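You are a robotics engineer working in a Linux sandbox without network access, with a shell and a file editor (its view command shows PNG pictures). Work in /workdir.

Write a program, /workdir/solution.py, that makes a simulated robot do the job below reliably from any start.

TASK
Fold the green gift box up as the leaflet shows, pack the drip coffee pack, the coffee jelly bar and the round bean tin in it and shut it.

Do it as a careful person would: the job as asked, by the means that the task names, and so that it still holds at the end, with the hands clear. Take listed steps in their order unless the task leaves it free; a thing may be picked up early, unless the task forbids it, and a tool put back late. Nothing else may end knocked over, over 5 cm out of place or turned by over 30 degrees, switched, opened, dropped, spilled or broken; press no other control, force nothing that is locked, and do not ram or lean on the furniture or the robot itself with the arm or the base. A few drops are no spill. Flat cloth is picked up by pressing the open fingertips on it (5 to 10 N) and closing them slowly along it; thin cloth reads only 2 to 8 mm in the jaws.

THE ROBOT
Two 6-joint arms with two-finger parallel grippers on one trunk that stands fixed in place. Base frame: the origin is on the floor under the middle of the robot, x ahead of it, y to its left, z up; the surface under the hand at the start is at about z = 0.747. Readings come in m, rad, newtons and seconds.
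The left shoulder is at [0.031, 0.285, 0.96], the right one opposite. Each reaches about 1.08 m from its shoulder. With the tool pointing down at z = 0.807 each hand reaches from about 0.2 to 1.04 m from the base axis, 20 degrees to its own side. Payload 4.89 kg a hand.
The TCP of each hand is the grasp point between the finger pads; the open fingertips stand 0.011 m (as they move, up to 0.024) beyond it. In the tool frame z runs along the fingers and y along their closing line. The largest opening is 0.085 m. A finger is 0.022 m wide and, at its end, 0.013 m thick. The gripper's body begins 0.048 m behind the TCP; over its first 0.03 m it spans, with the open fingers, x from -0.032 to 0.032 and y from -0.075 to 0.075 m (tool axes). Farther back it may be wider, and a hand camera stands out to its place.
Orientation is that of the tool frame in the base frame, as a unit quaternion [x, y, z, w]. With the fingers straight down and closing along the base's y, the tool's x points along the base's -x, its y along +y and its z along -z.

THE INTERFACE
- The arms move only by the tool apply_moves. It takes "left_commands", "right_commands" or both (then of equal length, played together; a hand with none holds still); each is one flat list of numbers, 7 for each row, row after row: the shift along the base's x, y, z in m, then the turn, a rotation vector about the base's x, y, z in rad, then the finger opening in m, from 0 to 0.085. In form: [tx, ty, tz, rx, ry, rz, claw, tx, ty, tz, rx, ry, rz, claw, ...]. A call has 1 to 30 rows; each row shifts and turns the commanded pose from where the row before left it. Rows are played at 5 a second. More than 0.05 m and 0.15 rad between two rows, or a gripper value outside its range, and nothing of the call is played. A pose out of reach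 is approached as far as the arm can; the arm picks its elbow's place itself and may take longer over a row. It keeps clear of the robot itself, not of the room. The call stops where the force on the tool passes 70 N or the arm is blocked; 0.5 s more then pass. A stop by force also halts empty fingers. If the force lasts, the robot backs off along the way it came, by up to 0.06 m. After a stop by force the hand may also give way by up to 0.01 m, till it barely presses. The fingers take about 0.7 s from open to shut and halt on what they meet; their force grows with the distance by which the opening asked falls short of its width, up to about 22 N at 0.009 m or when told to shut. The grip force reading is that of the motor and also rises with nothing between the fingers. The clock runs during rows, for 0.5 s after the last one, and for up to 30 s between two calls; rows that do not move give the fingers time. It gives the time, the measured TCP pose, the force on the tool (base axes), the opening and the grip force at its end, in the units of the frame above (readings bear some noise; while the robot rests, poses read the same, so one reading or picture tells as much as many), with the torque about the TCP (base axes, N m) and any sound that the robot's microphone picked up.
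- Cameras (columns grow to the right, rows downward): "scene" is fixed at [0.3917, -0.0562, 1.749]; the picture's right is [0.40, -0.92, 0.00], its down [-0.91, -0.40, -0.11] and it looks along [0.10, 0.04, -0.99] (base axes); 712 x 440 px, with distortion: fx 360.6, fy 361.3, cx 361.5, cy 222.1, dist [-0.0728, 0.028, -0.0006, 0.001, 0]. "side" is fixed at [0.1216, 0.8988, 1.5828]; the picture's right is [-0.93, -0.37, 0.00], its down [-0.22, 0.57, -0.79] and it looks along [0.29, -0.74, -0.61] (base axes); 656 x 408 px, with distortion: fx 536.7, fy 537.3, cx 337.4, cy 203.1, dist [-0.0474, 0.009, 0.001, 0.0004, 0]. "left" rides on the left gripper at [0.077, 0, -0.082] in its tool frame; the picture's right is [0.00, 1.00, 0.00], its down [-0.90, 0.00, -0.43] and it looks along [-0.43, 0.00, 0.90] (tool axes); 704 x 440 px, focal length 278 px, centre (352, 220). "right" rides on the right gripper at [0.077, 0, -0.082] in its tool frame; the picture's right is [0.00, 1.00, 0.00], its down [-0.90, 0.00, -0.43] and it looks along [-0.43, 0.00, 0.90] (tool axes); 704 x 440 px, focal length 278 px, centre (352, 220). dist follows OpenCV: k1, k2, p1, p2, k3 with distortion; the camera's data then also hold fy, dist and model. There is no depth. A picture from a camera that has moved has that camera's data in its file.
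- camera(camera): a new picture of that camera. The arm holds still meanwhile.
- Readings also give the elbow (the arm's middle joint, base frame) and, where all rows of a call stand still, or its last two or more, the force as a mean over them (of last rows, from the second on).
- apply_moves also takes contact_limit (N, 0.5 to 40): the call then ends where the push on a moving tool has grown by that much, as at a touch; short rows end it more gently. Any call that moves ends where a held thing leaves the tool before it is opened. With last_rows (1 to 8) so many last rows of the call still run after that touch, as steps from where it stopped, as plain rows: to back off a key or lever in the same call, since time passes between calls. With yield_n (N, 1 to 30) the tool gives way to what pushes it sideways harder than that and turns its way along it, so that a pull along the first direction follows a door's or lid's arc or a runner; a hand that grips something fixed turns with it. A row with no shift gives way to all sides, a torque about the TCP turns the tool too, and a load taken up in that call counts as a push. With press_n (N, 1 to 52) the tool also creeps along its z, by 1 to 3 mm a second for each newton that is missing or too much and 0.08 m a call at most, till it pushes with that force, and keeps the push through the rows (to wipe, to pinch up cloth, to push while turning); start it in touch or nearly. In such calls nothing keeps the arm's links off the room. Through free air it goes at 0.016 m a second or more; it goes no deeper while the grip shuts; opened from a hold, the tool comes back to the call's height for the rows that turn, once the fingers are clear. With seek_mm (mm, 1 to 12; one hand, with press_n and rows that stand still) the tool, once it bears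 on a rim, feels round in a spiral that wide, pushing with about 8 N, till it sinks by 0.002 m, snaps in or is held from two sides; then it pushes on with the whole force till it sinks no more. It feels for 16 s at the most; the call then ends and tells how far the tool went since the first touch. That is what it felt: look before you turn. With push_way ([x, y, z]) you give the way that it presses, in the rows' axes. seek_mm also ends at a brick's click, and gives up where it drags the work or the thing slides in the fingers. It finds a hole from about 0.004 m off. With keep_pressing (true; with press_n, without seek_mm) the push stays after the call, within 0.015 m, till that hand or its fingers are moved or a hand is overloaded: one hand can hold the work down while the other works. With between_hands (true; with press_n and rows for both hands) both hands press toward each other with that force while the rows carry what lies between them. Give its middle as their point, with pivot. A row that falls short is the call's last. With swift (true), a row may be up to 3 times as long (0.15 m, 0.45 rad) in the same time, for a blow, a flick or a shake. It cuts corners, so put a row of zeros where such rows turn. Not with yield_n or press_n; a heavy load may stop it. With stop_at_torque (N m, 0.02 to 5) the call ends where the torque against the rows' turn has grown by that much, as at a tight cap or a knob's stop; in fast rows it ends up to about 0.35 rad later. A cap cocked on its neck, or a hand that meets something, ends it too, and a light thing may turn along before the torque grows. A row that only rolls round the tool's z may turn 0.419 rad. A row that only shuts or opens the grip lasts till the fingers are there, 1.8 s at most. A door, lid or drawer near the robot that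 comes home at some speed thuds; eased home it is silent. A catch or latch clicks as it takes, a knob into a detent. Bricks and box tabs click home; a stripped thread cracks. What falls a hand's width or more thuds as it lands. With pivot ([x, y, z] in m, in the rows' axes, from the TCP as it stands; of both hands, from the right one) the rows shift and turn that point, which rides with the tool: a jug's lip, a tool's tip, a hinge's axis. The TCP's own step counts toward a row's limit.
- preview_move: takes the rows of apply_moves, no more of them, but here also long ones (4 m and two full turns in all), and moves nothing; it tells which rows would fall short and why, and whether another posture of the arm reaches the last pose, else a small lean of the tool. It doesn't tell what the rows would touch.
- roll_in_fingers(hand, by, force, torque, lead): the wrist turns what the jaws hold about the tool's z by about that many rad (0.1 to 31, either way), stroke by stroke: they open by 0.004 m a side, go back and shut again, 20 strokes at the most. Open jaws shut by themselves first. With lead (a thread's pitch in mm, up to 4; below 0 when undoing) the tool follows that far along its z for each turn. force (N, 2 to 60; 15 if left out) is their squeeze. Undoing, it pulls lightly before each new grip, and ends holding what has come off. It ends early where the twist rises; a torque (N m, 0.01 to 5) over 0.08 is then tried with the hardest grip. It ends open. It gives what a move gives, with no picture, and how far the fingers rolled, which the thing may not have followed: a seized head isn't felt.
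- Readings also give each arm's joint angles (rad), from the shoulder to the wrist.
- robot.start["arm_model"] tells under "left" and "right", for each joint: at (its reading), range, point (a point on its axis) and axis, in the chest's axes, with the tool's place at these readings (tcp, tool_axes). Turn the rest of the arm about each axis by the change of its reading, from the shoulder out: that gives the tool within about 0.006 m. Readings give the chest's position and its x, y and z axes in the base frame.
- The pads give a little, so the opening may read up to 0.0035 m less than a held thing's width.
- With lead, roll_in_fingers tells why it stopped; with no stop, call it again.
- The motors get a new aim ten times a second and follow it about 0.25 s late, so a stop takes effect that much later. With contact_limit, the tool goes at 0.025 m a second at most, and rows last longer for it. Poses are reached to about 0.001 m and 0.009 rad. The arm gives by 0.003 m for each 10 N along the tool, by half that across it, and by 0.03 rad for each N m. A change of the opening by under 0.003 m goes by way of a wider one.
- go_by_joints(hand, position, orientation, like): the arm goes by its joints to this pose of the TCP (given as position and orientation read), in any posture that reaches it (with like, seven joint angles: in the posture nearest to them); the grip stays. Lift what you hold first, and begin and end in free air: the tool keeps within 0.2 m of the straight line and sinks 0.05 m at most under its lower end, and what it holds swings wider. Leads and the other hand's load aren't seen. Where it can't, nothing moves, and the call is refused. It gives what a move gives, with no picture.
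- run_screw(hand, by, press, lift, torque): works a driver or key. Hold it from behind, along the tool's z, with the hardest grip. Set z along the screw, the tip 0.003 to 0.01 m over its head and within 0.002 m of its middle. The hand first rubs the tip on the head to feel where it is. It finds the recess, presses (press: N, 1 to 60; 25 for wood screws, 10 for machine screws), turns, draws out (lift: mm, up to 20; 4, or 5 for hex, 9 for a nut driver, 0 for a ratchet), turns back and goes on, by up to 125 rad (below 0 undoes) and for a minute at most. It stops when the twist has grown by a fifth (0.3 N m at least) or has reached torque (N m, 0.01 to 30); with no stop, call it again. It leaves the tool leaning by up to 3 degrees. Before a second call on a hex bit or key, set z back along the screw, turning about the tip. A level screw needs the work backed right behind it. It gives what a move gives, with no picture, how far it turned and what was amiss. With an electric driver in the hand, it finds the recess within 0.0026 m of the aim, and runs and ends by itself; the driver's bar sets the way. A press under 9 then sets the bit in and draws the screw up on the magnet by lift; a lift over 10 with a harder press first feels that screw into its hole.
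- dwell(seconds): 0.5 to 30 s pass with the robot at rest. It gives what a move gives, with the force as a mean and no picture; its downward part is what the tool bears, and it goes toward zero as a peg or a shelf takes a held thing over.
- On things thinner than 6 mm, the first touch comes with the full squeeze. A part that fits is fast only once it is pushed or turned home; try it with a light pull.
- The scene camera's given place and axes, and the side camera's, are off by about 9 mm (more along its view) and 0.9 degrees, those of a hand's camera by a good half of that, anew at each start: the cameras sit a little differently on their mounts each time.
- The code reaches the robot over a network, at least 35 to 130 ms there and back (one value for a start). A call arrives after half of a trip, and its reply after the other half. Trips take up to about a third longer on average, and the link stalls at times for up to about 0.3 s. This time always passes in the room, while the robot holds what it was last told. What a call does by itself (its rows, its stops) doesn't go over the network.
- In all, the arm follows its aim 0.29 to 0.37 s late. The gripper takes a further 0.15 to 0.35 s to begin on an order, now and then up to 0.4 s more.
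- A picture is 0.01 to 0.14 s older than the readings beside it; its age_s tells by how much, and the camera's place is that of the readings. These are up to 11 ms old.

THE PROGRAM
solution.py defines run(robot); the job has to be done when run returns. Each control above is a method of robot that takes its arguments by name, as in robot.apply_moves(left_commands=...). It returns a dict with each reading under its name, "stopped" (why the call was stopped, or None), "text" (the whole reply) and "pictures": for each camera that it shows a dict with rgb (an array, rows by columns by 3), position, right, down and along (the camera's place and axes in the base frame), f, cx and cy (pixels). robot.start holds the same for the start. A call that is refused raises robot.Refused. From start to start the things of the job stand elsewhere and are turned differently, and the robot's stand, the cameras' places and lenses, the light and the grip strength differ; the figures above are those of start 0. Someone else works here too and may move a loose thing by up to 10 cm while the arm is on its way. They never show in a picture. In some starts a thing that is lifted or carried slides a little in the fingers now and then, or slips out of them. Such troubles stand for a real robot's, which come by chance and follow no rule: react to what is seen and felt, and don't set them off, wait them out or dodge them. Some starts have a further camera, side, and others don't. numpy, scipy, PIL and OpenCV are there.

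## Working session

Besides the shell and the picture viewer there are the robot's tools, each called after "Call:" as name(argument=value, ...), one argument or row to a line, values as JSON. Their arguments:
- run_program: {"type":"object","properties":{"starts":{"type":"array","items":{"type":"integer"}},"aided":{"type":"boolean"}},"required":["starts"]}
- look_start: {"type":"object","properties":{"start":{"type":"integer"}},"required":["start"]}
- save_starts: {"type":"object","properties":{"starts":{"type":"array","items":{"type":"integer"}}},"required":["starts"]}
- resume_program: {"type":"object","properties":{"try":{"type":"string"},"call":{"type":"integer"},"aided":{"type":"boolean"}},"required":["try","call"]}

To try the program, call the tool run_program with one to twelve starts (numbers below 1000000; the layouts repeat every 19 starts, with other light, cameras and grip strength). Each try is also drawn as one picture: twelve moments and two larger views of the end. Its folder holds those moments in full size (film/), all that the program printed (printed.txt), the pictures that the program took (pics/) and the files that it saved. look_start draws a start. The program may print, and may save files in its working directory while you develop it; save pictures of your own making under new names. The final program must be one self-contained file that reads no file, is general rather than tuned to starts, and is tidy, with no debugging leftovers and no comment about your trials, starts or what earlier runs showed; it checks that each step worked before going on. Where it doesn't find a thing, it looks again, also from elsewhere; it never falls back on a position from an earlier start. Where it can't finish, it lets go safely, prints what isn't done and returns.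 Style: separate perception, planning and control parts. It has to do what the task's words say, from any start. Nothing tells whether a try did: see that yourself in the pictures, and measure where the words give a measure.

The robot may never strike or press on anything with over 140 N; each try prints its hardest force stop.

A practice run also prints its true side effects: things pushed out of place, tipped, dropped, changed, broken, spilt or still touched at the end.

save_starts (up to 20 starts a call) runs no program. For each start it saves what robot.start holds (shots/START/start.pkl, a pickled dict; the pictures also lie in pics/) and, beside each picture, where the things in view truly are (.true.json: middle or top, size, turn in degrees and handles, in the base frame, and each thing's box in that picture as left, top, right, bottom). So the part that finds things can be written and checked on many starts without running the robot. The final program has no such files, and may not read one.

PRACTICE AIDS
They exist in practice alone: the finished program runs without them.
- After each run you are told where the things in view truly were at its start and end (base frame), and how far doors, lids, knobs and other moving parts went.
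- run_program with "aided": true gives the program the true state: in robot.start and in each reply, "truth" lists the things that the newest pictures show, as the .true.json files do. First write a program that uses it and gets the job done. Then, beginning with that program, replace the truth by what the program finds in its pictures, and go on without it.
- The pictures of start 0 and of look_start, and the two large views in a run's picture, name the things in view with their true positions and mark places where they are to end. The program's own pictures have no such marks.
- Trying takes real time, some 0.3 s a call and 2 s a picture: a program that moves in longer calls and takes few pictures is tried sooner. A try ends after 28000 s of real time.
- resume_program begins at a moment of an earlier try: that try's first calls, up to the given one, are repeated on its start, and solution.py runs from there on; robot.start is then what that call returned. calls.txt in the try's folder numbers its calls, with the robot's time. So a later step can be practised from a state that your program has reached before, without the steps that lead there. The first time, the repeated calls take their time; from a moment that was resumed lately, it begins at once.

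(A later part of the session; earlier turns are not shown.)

View /workdir/dev/scenes0.png

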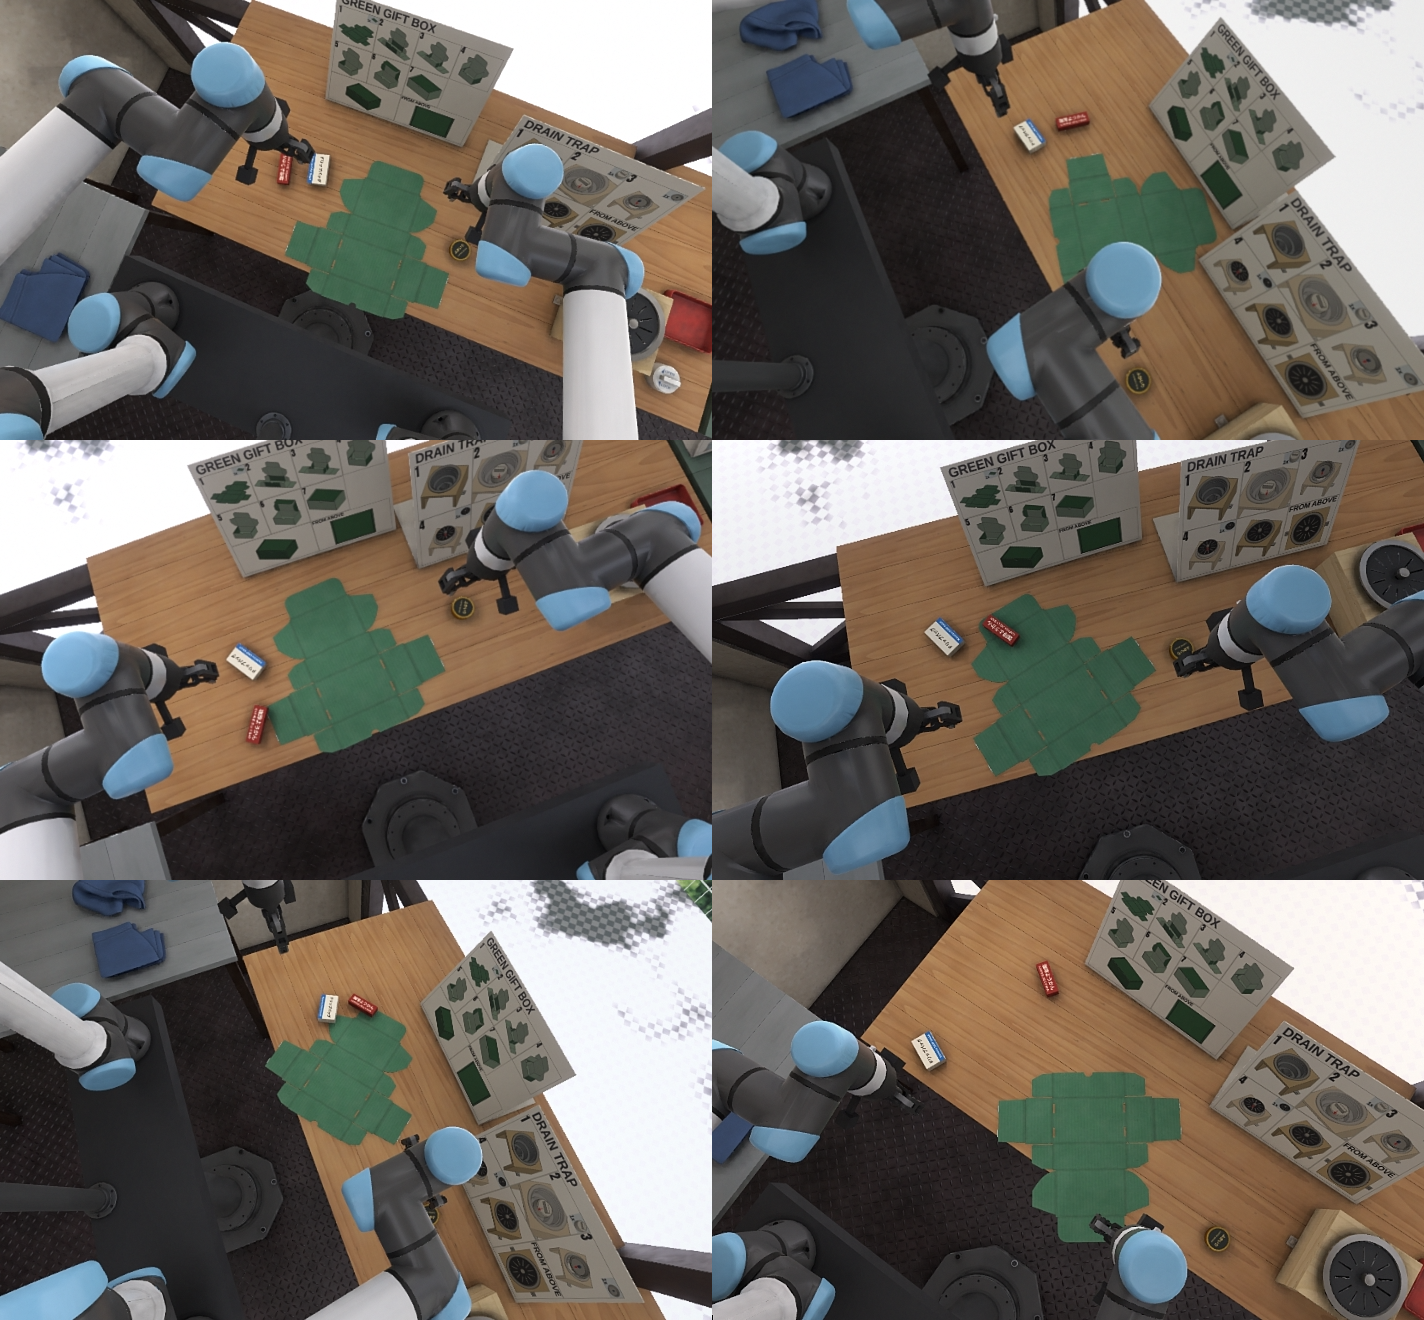

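View /workdir/dev/scenes1.png

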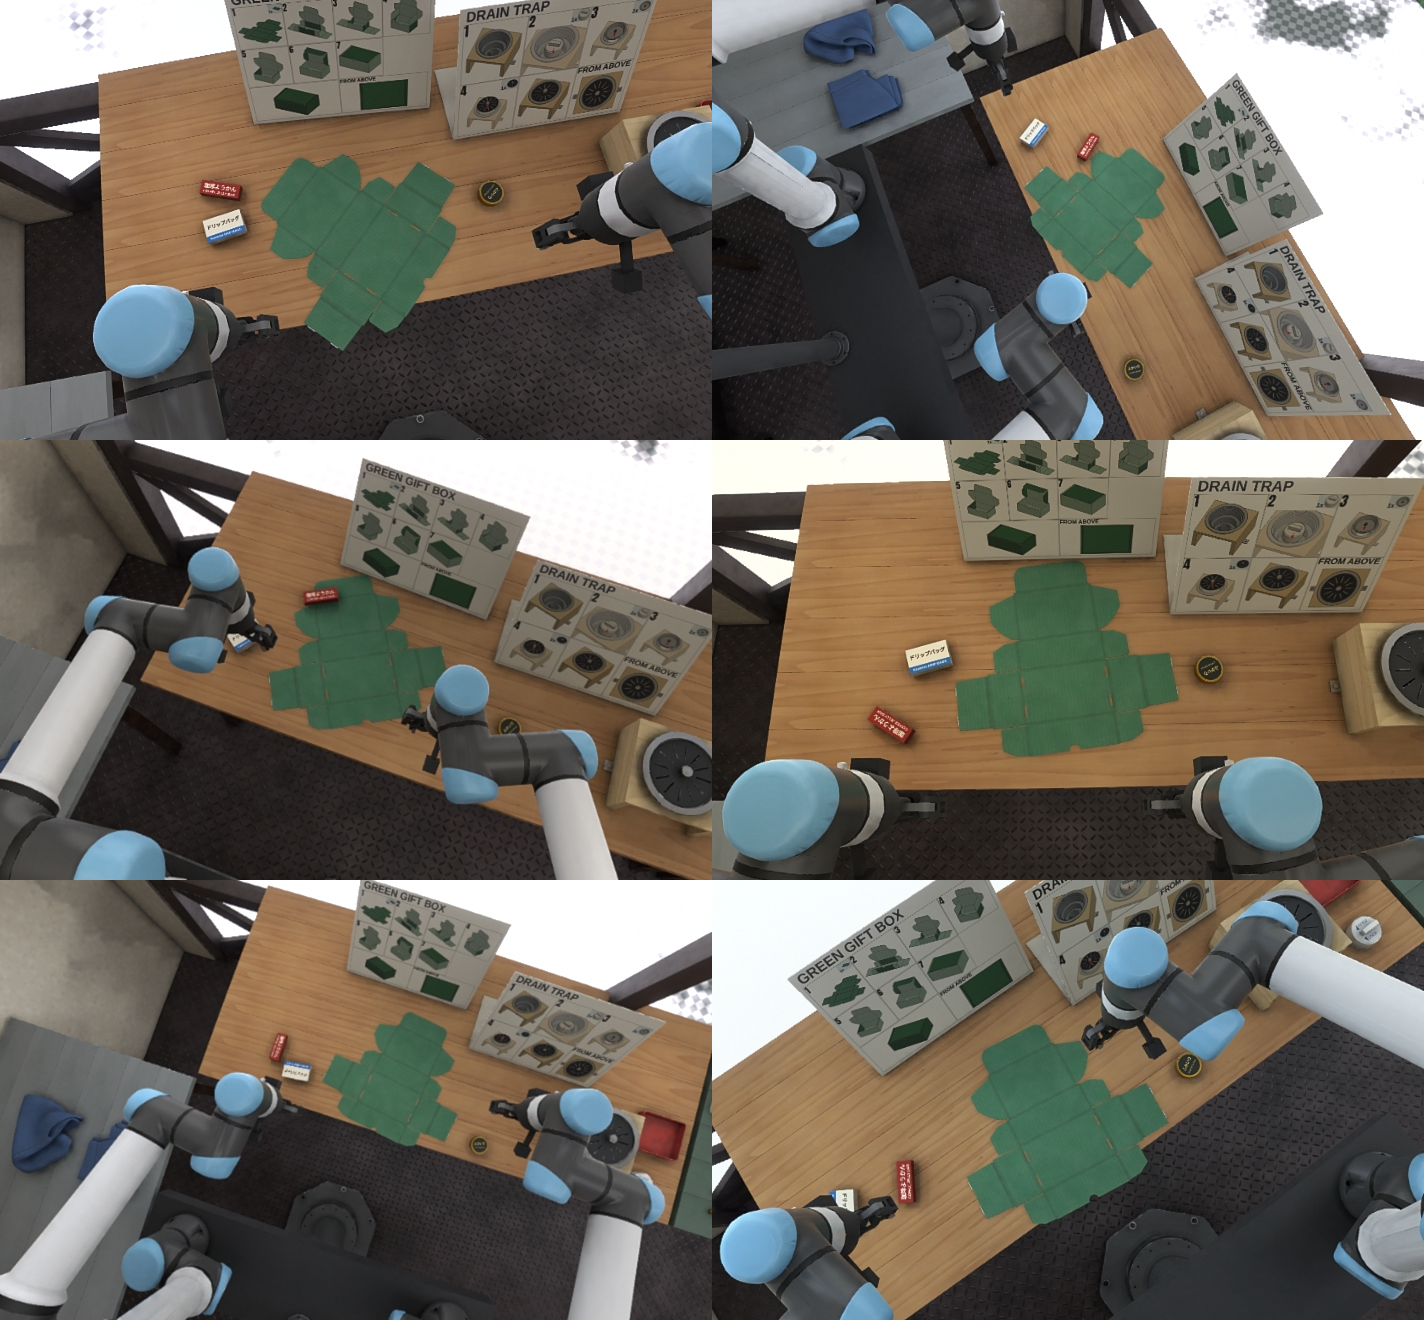

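View /workdir/dev/scenes2.png

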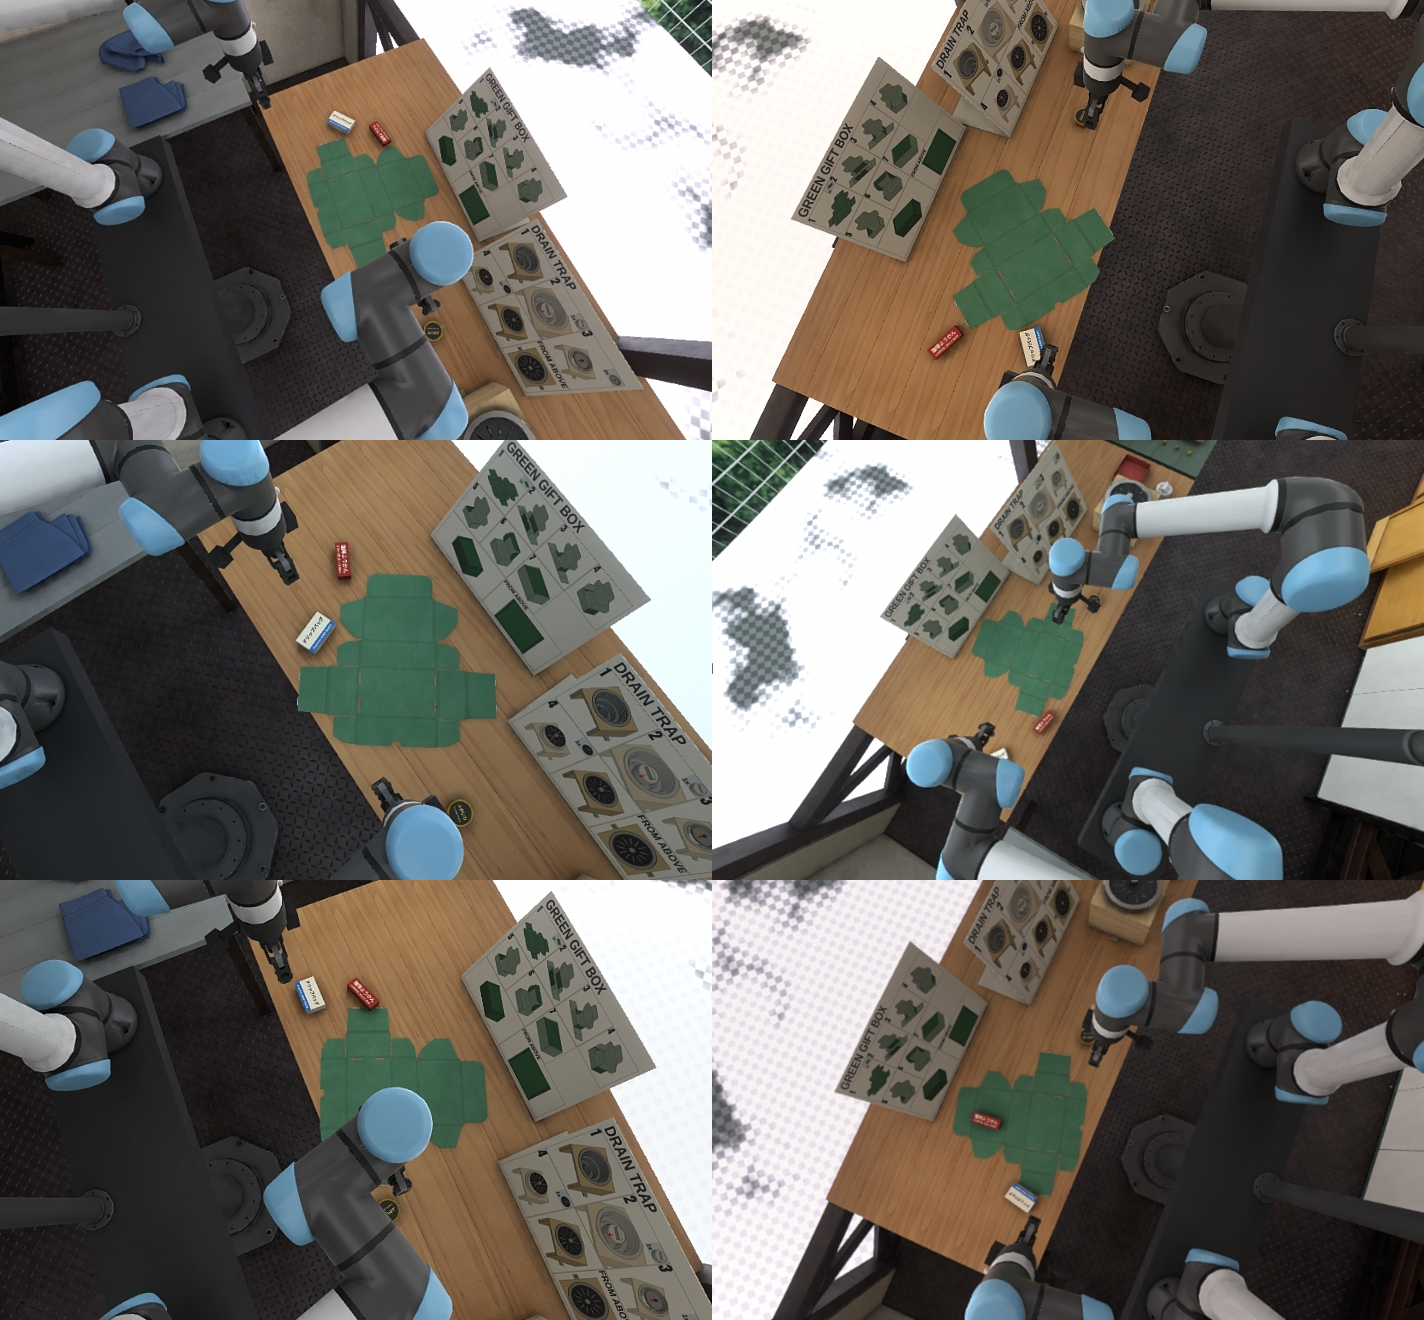

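```bash
cd /workdir; cat > solution.py <<'E'
import numpy as np, os, json, sys
from scipy.spatial.transform import Rotation as R
def run(robot):
    print(os.getcwd(), os.listdir('.'), os.path.exists('/workdir/dev'), [m for m in dir(robot) if not m.startswith('__')])
    st={'r':robot.start}
    def go(hand,p,rot,w=0.085):
        r=st['r']; p0=np.array(r[hand+'_position']); r0=R.from_quat(r[hand+'_orientation'])
        d=np.array(p)-p0; rv=(rot*r0.inv()).as_rotvec()
        n=int(max(1,np.ceil(np.linalg.norm(d)/0.045),np.ceil(np.linalg.norm(rv)/0.14)))
        rows=(list(d/n)+list(rv/n)+[w])*n
        st['r']=robot.apply_moves(**{hand+'_commands':[float(x) for x in rows]})
        print(st['r']['stopped'],st['r'][hand+'_position'],list(st['r'].get('pictures',{})))
    D=R.from_quat([0,1,0,0])
    go('right',[0.5,-0.4,1.1],D)
    print(st['r']['text'])
    for (y,z) in [(0.03,0.93),(0.12,0.93),(-0.08,0.93),(0.12,0.86),(-0.06,0.86)]:
        go('left',[0.63 if y!=0.03 else 0.55,y,z],R.from_rotvec([0,-0.6,0])*D)
        r=robot.camera(camera='left')
    go('left',[0.45,-0.05,0.95],R.from_rotvec([0,0.43,0])*D)
    r=robot.camera(camera='left')
    print(json.dumps(r['truth'])[:300])
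    go('left',[0.36,0.05,0.85],R.from_rotvec([0,0.43,0])*D)
    r=robot.camera(camera='left')
    print(r['text'][:600])
E
```

```text
(no output)
```

Call:
run_program(
  starts=[0],
  aided=true,
)

```text
start 0: the program ran to its end; ended at 16 s after 15 calls; force stops 0; side effects: none; picture: runs/002_start0/film.png
truly, at the start (base frame, m): green gift box middle [0.391, -0.059, 0.748], turned -87.0 degrees; drip coffee pack middle [0.584, 0.166, 0.758], turned -165.0 degrees; green gift box inside top [0.395, -0.058, 0.749], turned -87.0 degrees; coffee jelly bar middle [0.552, 0.256, 0.757], turned 16.0 degrees; round bean tin middle [0.524, -0.28, 0.758], turned -25.0 degrees; green gift box right lid wing middle [0.573, -0.155, 0.748], turned to 0.0 degrees (shut 90.0, open 0.0); green gift box right back ear middle [0.484, -0.167, 0.748], turned to 0.0 degrees (shut 90.0, open 0.0); green gift box lid middle [0.566, -0.049, 0.748], turned to -0.0 degrees (shut 90.0, open 0.0); green gift box tuck flap middle [0.649, -0.044, 0.748], turned to -0.0 degrees (shut 90.0, open 0.0); green gift box right wall top middle [0.4, -0.216, 0.748], turned to 0.0 degrees (shut 90.0, open 0.0); green gift box right inner wall middle [0.402, -0.249, 0.748], turned to 0.0 degrees (shut 90.0, open 0.0); green gift box right outer wall middle [0.398, -0.181, 0.748], turned to -0.0 degrees (shut 90.0, open 0.0); green gift box back wall middle [0.479, -0.054, 0.748], turned to -0.0 degrees (shut 90.0, open 0.0); leaflet middle [0.759, -0.46, 0.88], turned -90.0 degrees; green gift box left lid wing middle [0.561, 0.058, 0.748], turned to 0.0 degrees (shut 90.0, open 0.0); green gift box left back ear middle [0.471, 0.059, 0.748], turned to 0.0 degrees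 (shut 90.0, open 0.0)
truly, at the end (base frame, m): green gift box middle [0.391, -0.059, 0.748], turned -87.0 degrees; drip coffee pack middle [0.584, 0.166, 0.758], turned -165.0 degrees; green gift box inside top [0.395, -0.058, 0.749], turned -87.0 degrees; coffee jelly bar middle [0.552, 0.256, 0.757], turned 16.0 degrees; round bean tin middle [0.524, -0.28, 0.758], turned -25.0 degrees; green gift box left outer wall middle [0.384, 0.064, 0.748], turned to -0.0 degrees (shut 90.0, open 0.0); green gift box left wall top middle [0.382, 0.098, 0.748], turned to 0.0 degrees (shut 90.0, open 0.0); green gift box left front ear middle [0.299, 0.049, 0.748], turned to -0.0 degrees (shut 90.0, open 0.0); green gift box left inner wall middle [0.38, 0.132, 0.748], turned to 0.0 degrees (shut 90.0, open 0.0); green gift box left back ear middle [0.471, 0.059, 0.748], turned to 0.0 degrees (shut 90.0, open 0.0); green gift box front wall middle [0.304, -0.064, 0.748], turned to -0.0 degrees (shut 90.0, open 0.0); green gift box back wall middle [0.479, -0.054, 0.748], turned to -0.0 degrees (shut 90.0, open 0.0); green gift box left lid wing middle [0.561, 0.058, 0.748], turned to 0.0 degrees (shut 90.0, open 0.0); green gift box lid middle [0.566, -0.049, 0.748], turned to -0.0 degrees (shut 90.0, open 0.0); green gift box right front ear middle [0.312, -0.177, 0.748], turned to -0.0 degrees (shut 90.0, open 0.0); green gift box right outer wall middle [0.398, -0.181, 0.748], turned to -0.0 degrees (shut 90.0, open 0.0)
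truly, parts that move: green gift box right lid wing turns from 90 (shut) to 0 (open) degrees: 0 at the start, 0 to 0 on the way, 0 at the end; green gift box right back ear turns from 90 (shut) to 0 (open) degrees: 0 at the start, 0 to 0 on the way, 0 at the end; green gift box lid turns from 90 (shut) to 0 (open) degrees: -0 at the start, -0 to -0 on the way, -0 at the end; green gift box tuck flap turns from 90 (shut) to 0 (open) degrees: -0 at the start, -0 to -0 on the way, -0 at the end; green gift box right wall top turns from 90 (shut) to 0 (open) degrees: 0 at the start, 0 to 0 on the way, 0 at the end; green gift box right inner wall turns from 90 (shut) to 0 (open) degrees: 0 at the start, 0 to 0 on the way, 0 at the end; green gift box right outer wall turns from 90 (shut) to 0 (open) degrees: -0 at the start, -0 to -0 on the way, -0 at the end; green gift box back wall turns from 90 (shut) to 0 (open) degrees: -0 at the start, -0 to -0 on the way, -0 at the end
/workdir/runs/002_start0 ['.link', 'solution.py', 'printed.txt', 'pics'] True ['Refused', '_answer', '_n', 'start']
None [0.5011, -0.4015, 1.0988] []
t: 2.1
left_position: [0.5306, 0.1804, 1.0741]
left_orientation: [0.0, 1.0, 0.0, 0.0]
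left_force: [-0.1, 0.6, -0.4]
left_moment: [0.03, -0.02, -0.01]
left_width: 0.0851
left_grasp_force: 0.0
left_joint angles: [0.215, 0.058, 0.0, 1.688, 1.745, 1.571, 0.215]
left_elbow: [0.0813, 0.4091, 1.3837]
right_position: [0.5011, -0.4015, 1.0988]
right_orientation: [0.0, 1.0, 0.001, 0.001]
right_force: [0.0, 0.2, 0.0]
right_moment: [0.02, 0.0, 0.0]
right_width: 0.0852
right_grasp_force: 0.1
right_joint angles: [-0.269, -0.166, 0.0, 1.834, 1.67, 1.567, -0.269]
right_elbow: [-0.006, -0.3948, 1.3806]
right joints allow a turn about the tool's z of: [3.316, -2.793]
chest position: [0.0002, -0.0002, 0.9601]
chest axes: [[1.0, -0.0001, 0.0001], [0.0001, 1.0, 0.0], [-0.0001, 0.0, 1.0]]
None [0.5489, 0.0303, 0.9317] []
None [0.6304, 0.1207, 0.9292] []
None [0.631, -0.0791, 0.9304] []
None [0.631, 0.118, 0.8622] []
None [0.6294, -0.0601, 0.8567] []
None [0.4489, -0.0508, 0.9497] []
[{"name": "green gift box", "centre": [0.391, -0.059, 0.748], "size": [0.181, 0.112, 0.002], "yaw": -87.0, "tilt": 0, "foot_top_z": [0.747, 0.749]}, {"name": "drip coffee pack", "centre": [0.584, 0.166, 0.758], "size": [0.085, 0.052, 0.022], "yaw": -165.0, "tilt": 0, "foot_top_z": [0.747, 0.769]}, {
None [0.3589, 0.0502, 0.8507] []
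taken
```

```bash
cd /workdir; ls runs/002_start0 runs/002_start0/pics runs/002_start0/film; cat runs/002_start0/calls.txt | cut -c1-200
```

```text
runs/002_start0:
calls.txt
film
film.png
pics
printed.txt
solution.py

runs/002_start0/film:
00_0s.png
01_0s.png
02_6s.png
03_6s.png
04_6s.png
05_6s.png
06_11s.png
07_11s.png
08_11s.png
09_11s.png
10_16s.png
11_16s.png

runs/002_start0/pics:
000_left.json
000_left.png
000_right.json
000_right.png
000_scene.json
000_scene.png
000_side.json
000_side.png
003_left.json
003_left.png
006_left.json
006_left.png
008_left.json
008_left.png
010_left.json
010_left.png
013_left.json
013_left.png
015_left.json
015_left.png
017_left.json
017_left.png
1 2.1 s apply_moves
2 3.9 s apply_moves
3 4.0 s camera
4 5.5 s apply_moves
5 5.6 s camera
6 7.5 s apply_moves
7 7.6 s camera
8 9.4 s apply_moves
9 9.6 s camera
10 11.2 s apply_moves
11 11.3 s camera
12 13.8 s apply_moves
13 13.9 s camera
14 15.5 s apply_moves
15 15.7 s camera
```

```bash
cd /workdir; cat > dev/mont.py <<'E'
import sys
from PIL import Image
def mont(files,out,cols=2,scale=1.0):
    ims=[Image.open(f).convert('RGB') if isinstance(f,str) else f for f in files]
    ims=[i.resize((int(i.width*scale),int(i.height*scale)),Image.LANCZOS) for i in ims]
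    w=max(i.width for i in ims);h=max(i.height for i in ims)
    W=Image.new('RGB',(w*cols,h*((len(ims)+cols-1)//cols)))
    for j,i in enumerate(ims): W.paste(i,((j%cols)*w,(j//cols)*h))
    W.save(out)
if __name__=='__main__':
    mont(sys.argv[4:],sys.argv[1],int(sys.argv[2]),float(sys.argv[3]))
E
python3 -c "
import sys; sys.path.insert(0,'dev')
from mont import *
p='runs/002_start0/pics/'
mont([Image.open(p+f'{k:03d}_left.png').rotate(180) for k in (3,6,8,10,13,15)],'dev/m.png',2,1)"
```

```text
(no output)
```

View /workdir/dev/m.png

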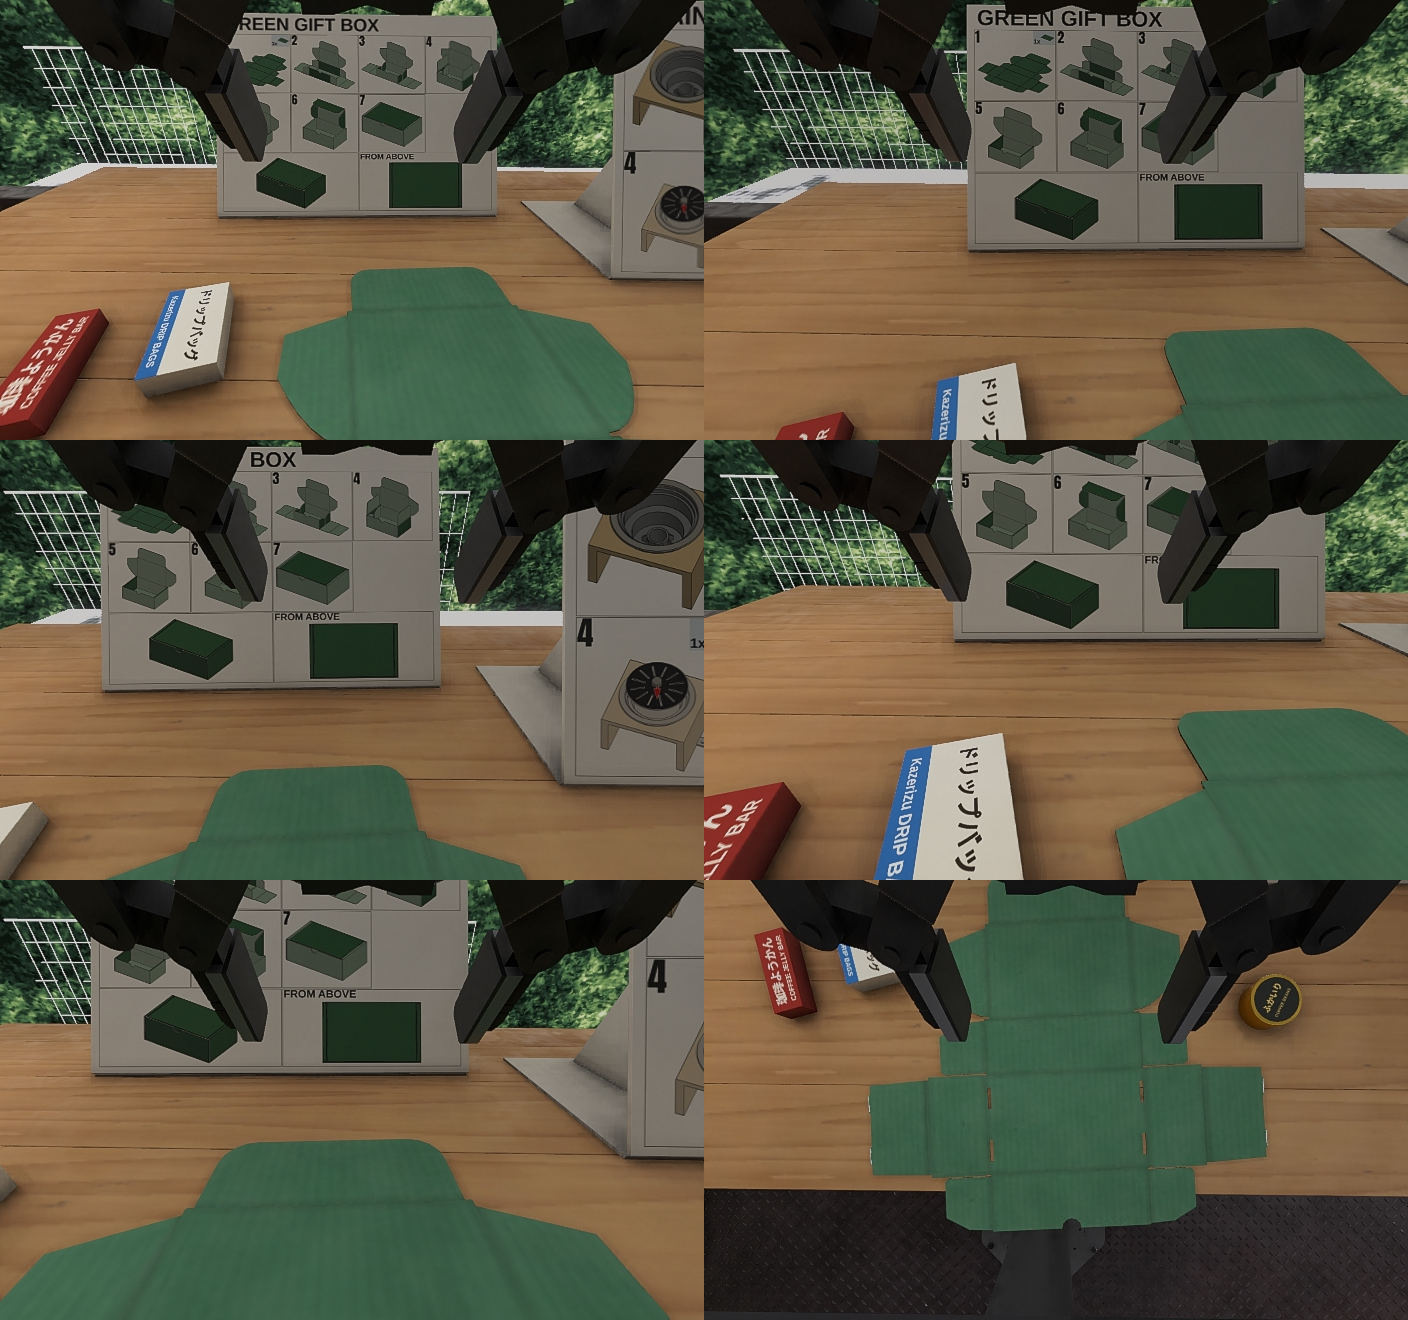

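```bash
cd /workdir; cat > dev/cam.py <<'E'
import json,numpy as np,cv2
from PIL import Image
def load(p):
    c=json.load(open(p.replace('.png','.json')))
    c={k:(np.array(v) if isinstance(v,list) else v) for k,v in c.items()}
    c['rgb']=np.array(Image.open(p).convert('RGB')); return c
def ray(c,u,v):
    return c['right']*(u-c['cx'])/c['f']+c['down']*(v-c['cy'])/c.get('fy',c['f'])+c['along']
def onz(c,u,v,z=0.747):
    d=ray(c,u,v); return c['position']+d*(z-c['position'][2])/d[2]
E
python3 -c "
import sys; sys.path.insert(0,'dev')
from cam import *
c=load('runs/002_start0/pics/003_left.png')
print(onz(c,703-218,439-216),onz(c,703-496,439-216))
c2=load('runs/002_start0/pics/006_left.png')
d=ray(c,703-489,439-16); print(c['position'],d)
t=(onz(c,703-496,439-216)[1]-c['position'][1])/d[1]; print(c['position']+t*d)
"
cat > solution.py <<'E'
import numpy as np, os, json, sys
from scipy.spatial.transform import Rotation as R
def run(robot):
    st={'r':robot.start}
    def go(hand,p,rot,w=0.085):
        r=st['r']; p0=np.array(r[hand+'_position']); r0=R.from_quat(r[hand+'_orientation'])
        d=np.array(p)-p0; rv=(rot*r0.inv()).as_rotvec()
        n=int(max(1,np.ceil(np.linalg.norm(d)/0.045),np.ceil(np.linalg.norm(rv)/0.14)))
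        rows=(list(d/n)+list(rv/n)+[w])*n
        st['r']=robot.apply_moves(**{hand+'_commands':[float(x) for x in rows]})
        if st['r']['stopped']: print(st['r']['stopped'],st['r'][hand+'_position'])
    D=R.from_quat([0,1,0,0])
    go('right',[0.5,-0.4,1.1],D)
    for (y,z,x) in [(0.16,1.02,0.83),(0.07,1.02,0.83),(-0.03,1.02,0.83),(-0.1,1.02,0.83),(-0.03,0.94,0.81),(0.07,0.94,0.81),(0.16,0.94,0.81),(0.12,0.87,0.79)]:
        go('left',[x,y,z],R.from_rotvec([0,-0.8,0])*D)
        r=robot.camera(camera='left')
    go('left',[0.6,0.1,0.95],D)
    for p in [(0.39,-0.06,0.9),(0.40,0.07,0.82),(0.33,0.02,0.82),(0.4,-0.19,0.82),(0.58,-0.05,0.87),(0.65,-0.05,0.87)]:
        go('left',p,R.from_rotvec([0,0.43,0])*D)
        r=robot.camera(camera='left')
E
```

```text
[0.80589807 0.23122277 0.747     ] [ 0.80653366 -0.19054934  0.747     ]
[0.4399 0.031  0.9559] [ 1.23074712 -0.49859173  0.12661511]
[ 0.98678276 -0.19054934  1.01216145]
```

Call:
run_program(
  starts=[0],
)

```text
start 0: the program ran to its end; ended at 28 s after 30 calls; force stops 0; side effects: none; picture: runs/003_start0/film.png
truly, at the start (base frame, m): green gift box middle [0.391, -0.059, 0.748], turned -87.0 degrees; drip coffee pack middle [0.584, 0.166, 0.758], turned -165.0 degrees; green gift box inside top [0.395, -0.058, 0.749], turned -87.0 degrees; coffee jelly bar middle [0.552, 0.256, 0.757], turned 16.0 degrees; round bean tin middle [0.524, -0.28, 0.758], turned -25.0 degrees; green gift box right lid wing middle [0.573, -0.155, 0.748], turned to 0.0 degrees (shut 90.0, open 0.0); green gift box right back ear middle [0.484, -0.167, 0.748], turned to 0.0 degrees (shut 90.0, open 0.0); green gift box lid middle [0.566, -0.049, 0.748], turned to -0.0 degrees (shut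 90.0, open 0.0); green gift box tuck flap middle [0.649, -0.044, 0.748], turned to -0.0 degrees (shut 90.0, open 0.0); green gift box right wall top middle [0.4, -0.216, 0.748], turned to 0.0 degrees (shut 90.0, open 0.0); green gift box right inner wall middle [0.402, -0.249, 0.748], turned to 0.0 degrees (shut 90.0, open 0.0); green gift box right outer wall middle [0.398, -0.181, 0.748], turned to -0.0 degrees (shut 90.0, open 0.0); green gift box back wall middle [0.479, -0.054, 0.748], turned to -0.0 degrees (shut 90.0, open 0.0); leaflet middle [0.759, -0.46, 0.88], turned -90.0 degrees; green gift box left lid wing middle [0.561, 0.058, 0.748], turned to 0.0 degrees (shut 90.0, open 0.0); green gift box left back ear middle [0.471, 0.059, 0.748], turned to 0.0 degrees (shut 90.0, open 0.0)
truly, at the end (base frame, m): green gift box middle [0.391, -0.059, 0.748], turned -87.0 degrees; drip coffee pack middle [0.584, 0.166, 0.758], turned -165.0 degrees; green gift box inside top [0.395, -0.058, 0.749], turned -87.0 degrees; coffee jelly bar middle [0.552, 0.256, 0.757], turned 16.0 degrees; round bean tin middle [0.524, -0.28, 0.758], turned -25.0 degrees; green gift box tuck flap middle [0.649, -0.044, 0.748], turned to -0.0 degrees (shut 90.0, open 0.0); green gift box lid middle [0.566, -0.049, 0.748], turned to -0.0 degrees (shut 90.0, open 0.0); green gift box right lid wing middle [0.573, -0.155, 0.748], turned to 0.0 degrees (shut 90.0, open 0.0); green gift box left lid wing middle [0.561, 0.058, 0.748], turned to 0.0 degrees (shut 90.0, open 0.0); green gift box back wall middle [0.479, -0.054, 0.748], turned to -0.0 degrees (shut 90.0, open 0.0); green gift box right back ear middle [0.484, -0.167, 0.748], turned to 0.0 degrees (shut 90.0, open 0.0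); green gift box left back ear middle [0.471, 0.059, 0.748], turned to 0.0 degrees (shut 90.0, open 0.0); leaflet middle [0.891, 0.027, 0.88], turned -88.0 degrees; green gift box right outer wall middle [0.398, -0.181, 0.748], turned to -0.0 degrees (shut 90.0, open 0.0); green gift box left outer wall middle [0.384, 0.064, 0.748], turned to -0.0 degrees (shut 90.0, open 0.0); green gift box right wall top middle [0.4, -0.216, 0.748], turned to 0.0 degrees (shut 90.0, open 0.0)
truly, parts that move: green gift box right lid wing turns from 90 (shut) to 0 (open) degrees: 0 at the start, 0 to 0 on the way, 0 at the end; green gift box right back ear turns from 90 (shut) to 0 (open) degrees: 0 at the start, 0 to 0 on the way, 0 at the end; green gift box lid turns from 90 (shut) to 0 (open) degrees: -0 at the start, -0 to -0 on the way, -0 at the end; green gift box tuck flap turns from 90 (shut) to 0 (open) degrees: -0 at the start, -0 to -0 on the way, -0 at the end; green gift box right wall top turns from 90 (shut) to 0 (open) degrees: 0 at the start, 0 to 0 on the way, 0 at the end; green gift box right inner wall turns from 90 (shut) to 0 (open) degrees: 0 at the start, 0 to 0 on the way, 0 at the end; green gift box right outer wall turns from 90 (shut) to 0 (open) degrees: -0 at the start, -0 to -0 on the way, -0 at the end; green gift box back wall turns from 90 (shut) to 0 (open) degrees: -0 at the start, -0 to -0 on the way, -0 at the end
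```

```bash
cd /workdir; python3 -c "
import sys,glob; sys.path.insert(0,'dev')
from mont import *
f=sorted(glob.glob('runs/003_start0/pics/*_left.png'))[1:]
print(f)
mont([Image.open(k).rotate(180).crop((180,0,524,300)) for k in f[:8]],'dev/m.png',4,1.3)
mont([Image.open(k).rotate(180) for k in f[8:]],'dev/m2.png',2,1)"
```

```text
['runs/003_start0/pics/003_left.png', 'runs/003_start0/pics/006_left.png', 'runs/003_start0/pics/008_left.png', 'runs/003_start0/pics/010_left.png', 'runs/003_start0/pics/012_left.png', 'runs/003_start0/pics/015_left.png', 'runs/003_start0/pics/017_left.png', 'runs/003_start0/pics/019_left.png', 'runs/003_start0/pics/023_left.png', 'runs/003_start0/pics/025_left.png', 'runs/003_start0/pics/027_left.png', 'runs/003_start0/pics/030_left.png', 'runs/003_start0/pics/032_left.png', 'runs/003_start0/pics/034_left.png']
```

View /workdir/dev/m.png

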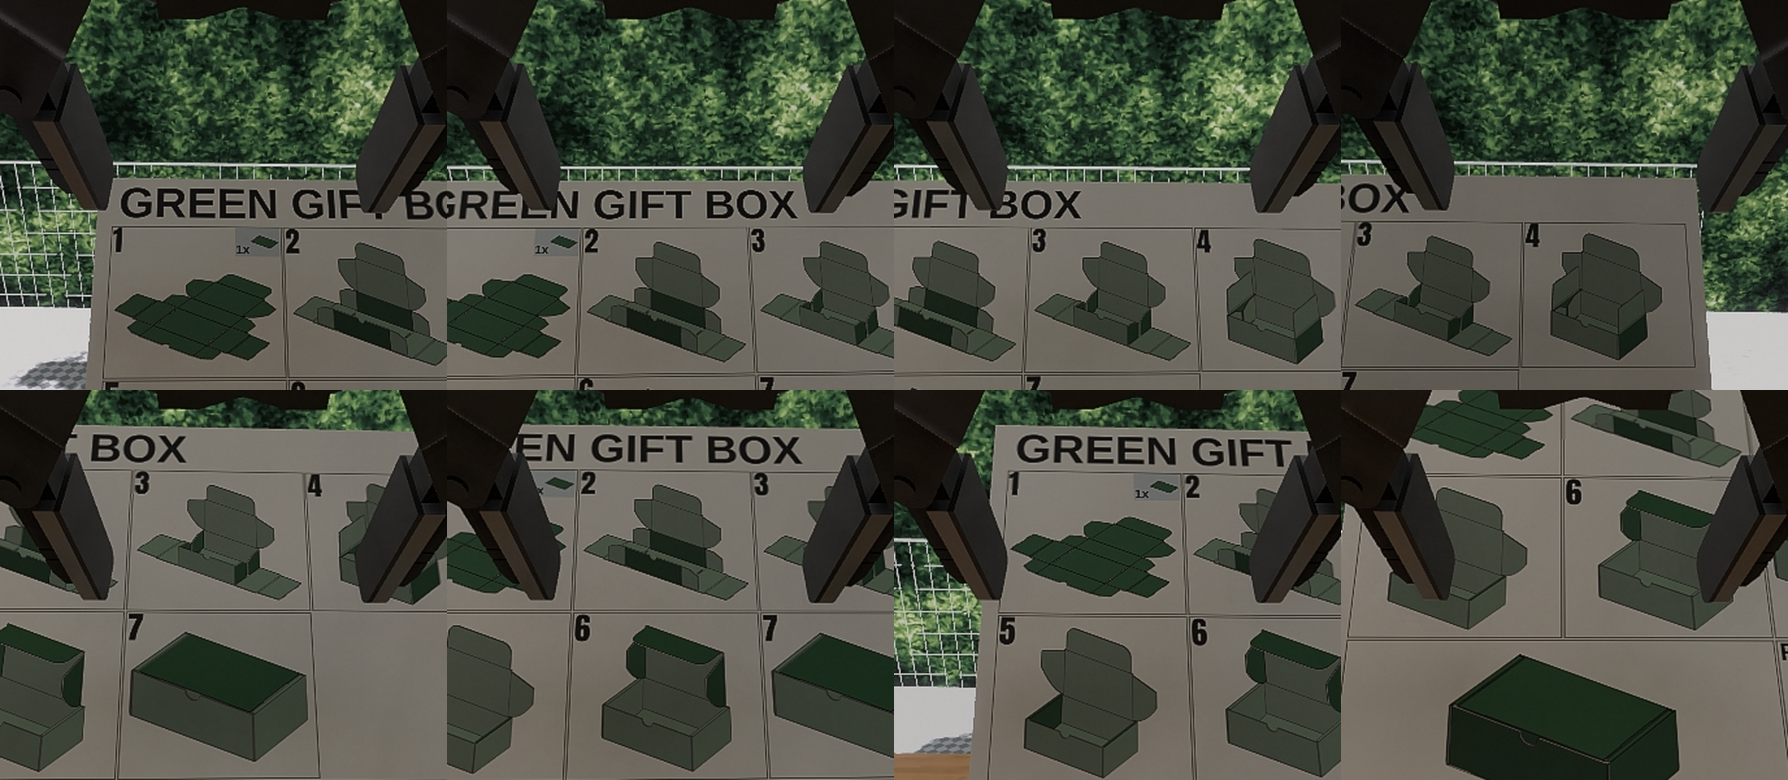

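View /workdir/dev/m2.png

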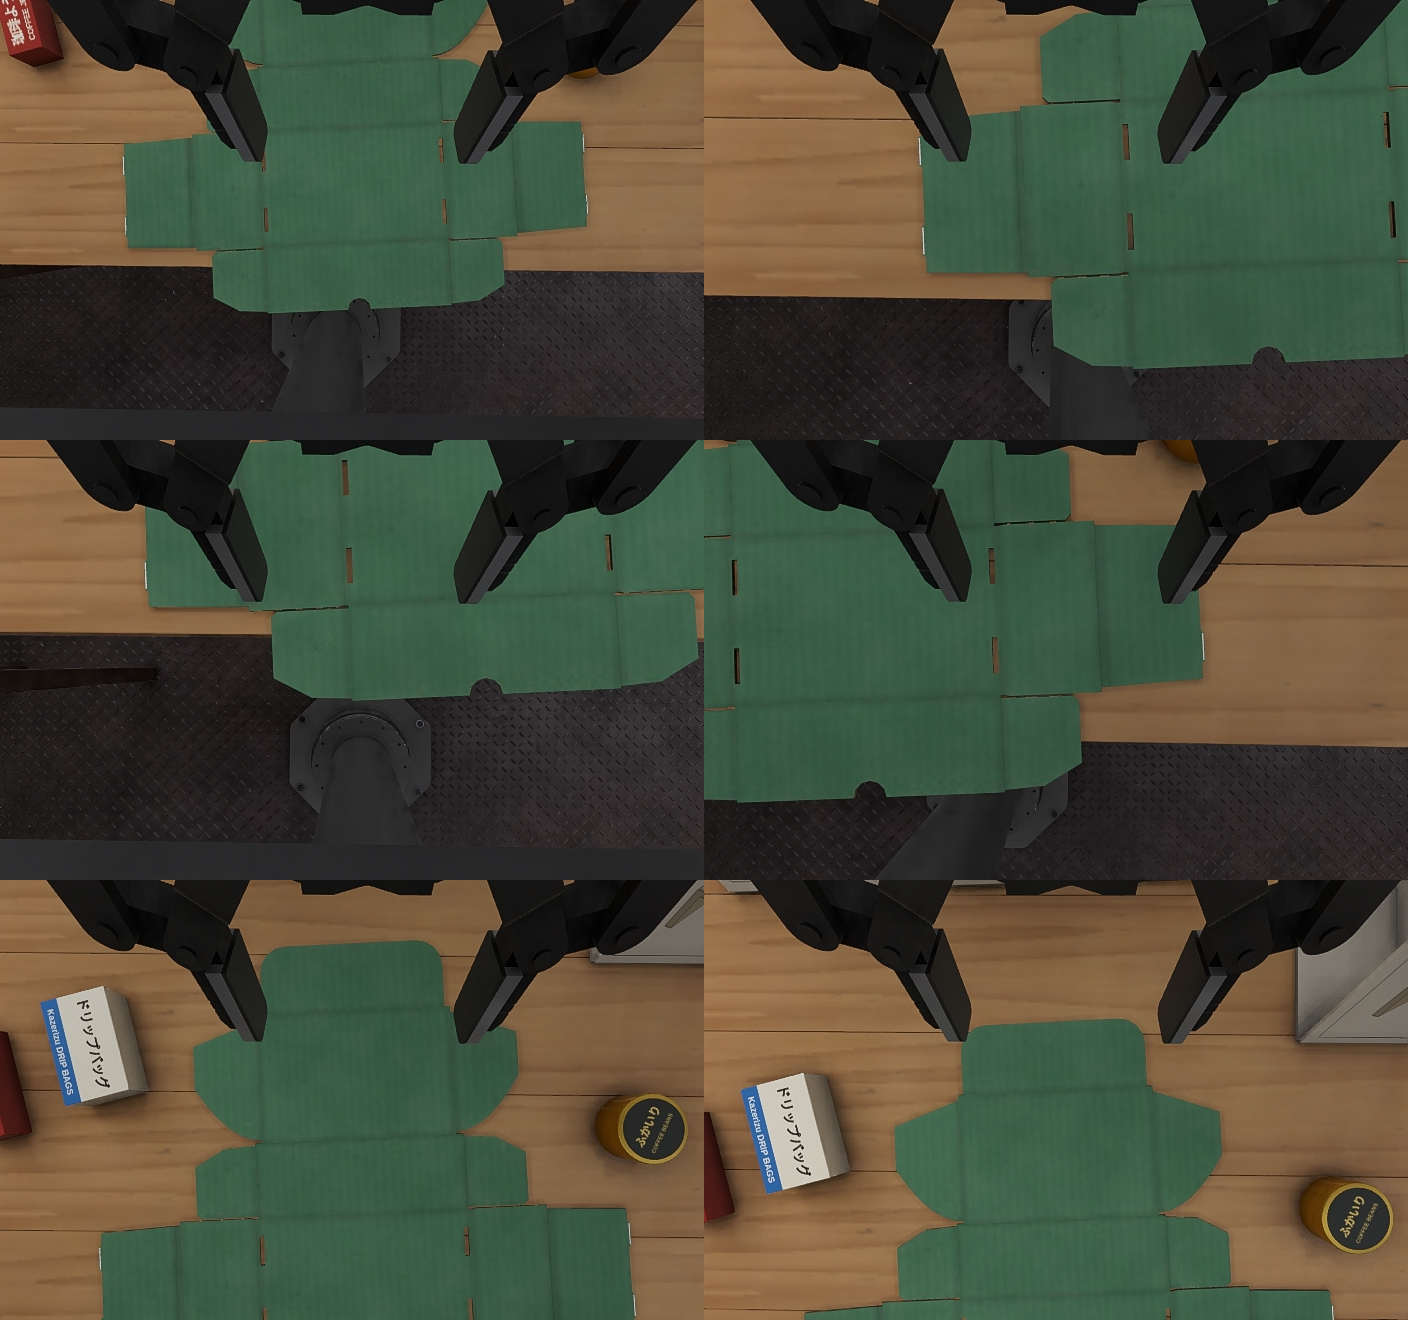

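```bash
cd /workdir
cat > dev/lib0.py <<'E'
import numpy as np, json
from scipy.spatial.transform import Rotation as R
np.set_printoptions(precision=4,suppress=True,linewidth=200)
D=R.from_quat([0,1,0,0])
class Bot:
    def __init__(s,robot):
        s.robot=robot; s.r=robot.start; s.w={h:s.r[h+'_width'] for h in('left','right')}
    def pose(s,h): return np.array(s.r[h+'_position']),R.from_quat(s.r[h+'_orientation'])
    def go(s,hand,p,rot,w=None,step=0.045,**kw):
        w=s.w[hand] if w is None else w; w=min(w,0.085); s.w[hand]=w
        p0,r0=s.pose(hand)
        d=np.array(p)-p0; rv=(rot*r0.inv()).as_rotvec()
        n=int(max(1,np.ceil(np.linalg.norm(d)/step),np.ceil(np.linalg.norm(rv)/0.14)))
        rows=(list(d/n)+list(rv/n)+[w])*n
        s.r=s.robot.apply_moves(**{hand+'_commands':[float(x) for x in rows]},**kw)
        if s.r['stopped']: print('STOP',s.r['stopped'],s.r[hand+'_position'])
    def raw(s,hand,rows,**kw):
        s.r=s.robot.apply_moves(**{hand+'_commands':[float(x) for r in rows for x in r]},**kw)
        print(s.r['t'],s.r['stopped'],s.r[hand+'_position'],s.r[hand+'_force'],s.r[hand+'_width'])
E
cat > solution.py <<'E'
exec(open('/workdir/dev/lib0.py').read())
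def run(robot):
    b=Bot(robot)
    # left camera looks along -y, horizontally, at the right fingers
    z=np.array([0,-0.9,0.43]); x=np.array([0,-0.43,-0.9]); z/=np.linalg.norm(z); x/=np.linalg.norm(x)
    b.go('right',[0.5,-0.2,1.0],R.from_rotvec([0,0,np.pi/2])*D)
    L=R.from_rotvec([-np.pi/2-0.445,0,0])*R.from_rotvec([0,0,-np.pi/2])*D
    print(L.as_matrix())
    b.go('left',[0.5,0.1,1.15],R.from_rotvec([0,0,-np.pi/2])*D)
    b.go('left',[0.5,-0.05,1.11],L)
    print(b.pose('left')[0])
    for w in (0.085,0.04,0.0):
        b.raw('right',[[0,0,0,0,0,0,w]]*3)
        r=robot.camera(camera='left')
    b.w['right']=0
    b.go('right',[0.5,-0.2,1.0],D)
    r=robot.camera(camera='left')
    robot.camera(camera='side')
    b.go('right',[0.5,-0.35,0.80],D)
    b.raw('right',[[0,0,0,0,0,0,0]])
    b.raw('right',[[0,0,-0.02,0,0,0,0]]*3,contact_limit=3)
    b.raw('right',[[0,0,0,0,0,0,0]]*2)
    b.raw('right',[[0,0,-0.002,0,0,0,0]]*1)
    b.raw('right',[[0,0,0,0,0,0,0]]*2)
    b.raw('right',[[0,0,0,0,0,0,0]]*2)
    b.raw('right',[[0,0,-0.002,0,0,0,0]]*1)
    b.raw('right',[[0,0,0,0,0,0,0]]*2)
    b.raw('right',[[0,0,0.002,0,0,0,0]]*1)
    b.raw('right',[[0,0,0.002,0,0,0,0]]*1)
    b.raw('right',[[0,0,0.002,0,0,0,0]]*1)
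    for w in (0.02,0.04,0.06,0.085):
        b.raw('right',[[0,0,0.01,0,0,0,0]]+[[0,0,0,0,0,0,w]]*3)
        b.raw('right',[[0,0,-0.01,0,0,0,w]]*3,contact_limit=2)
E
pip list 2>/dev/null | head -30
```

```text
(no output)
```

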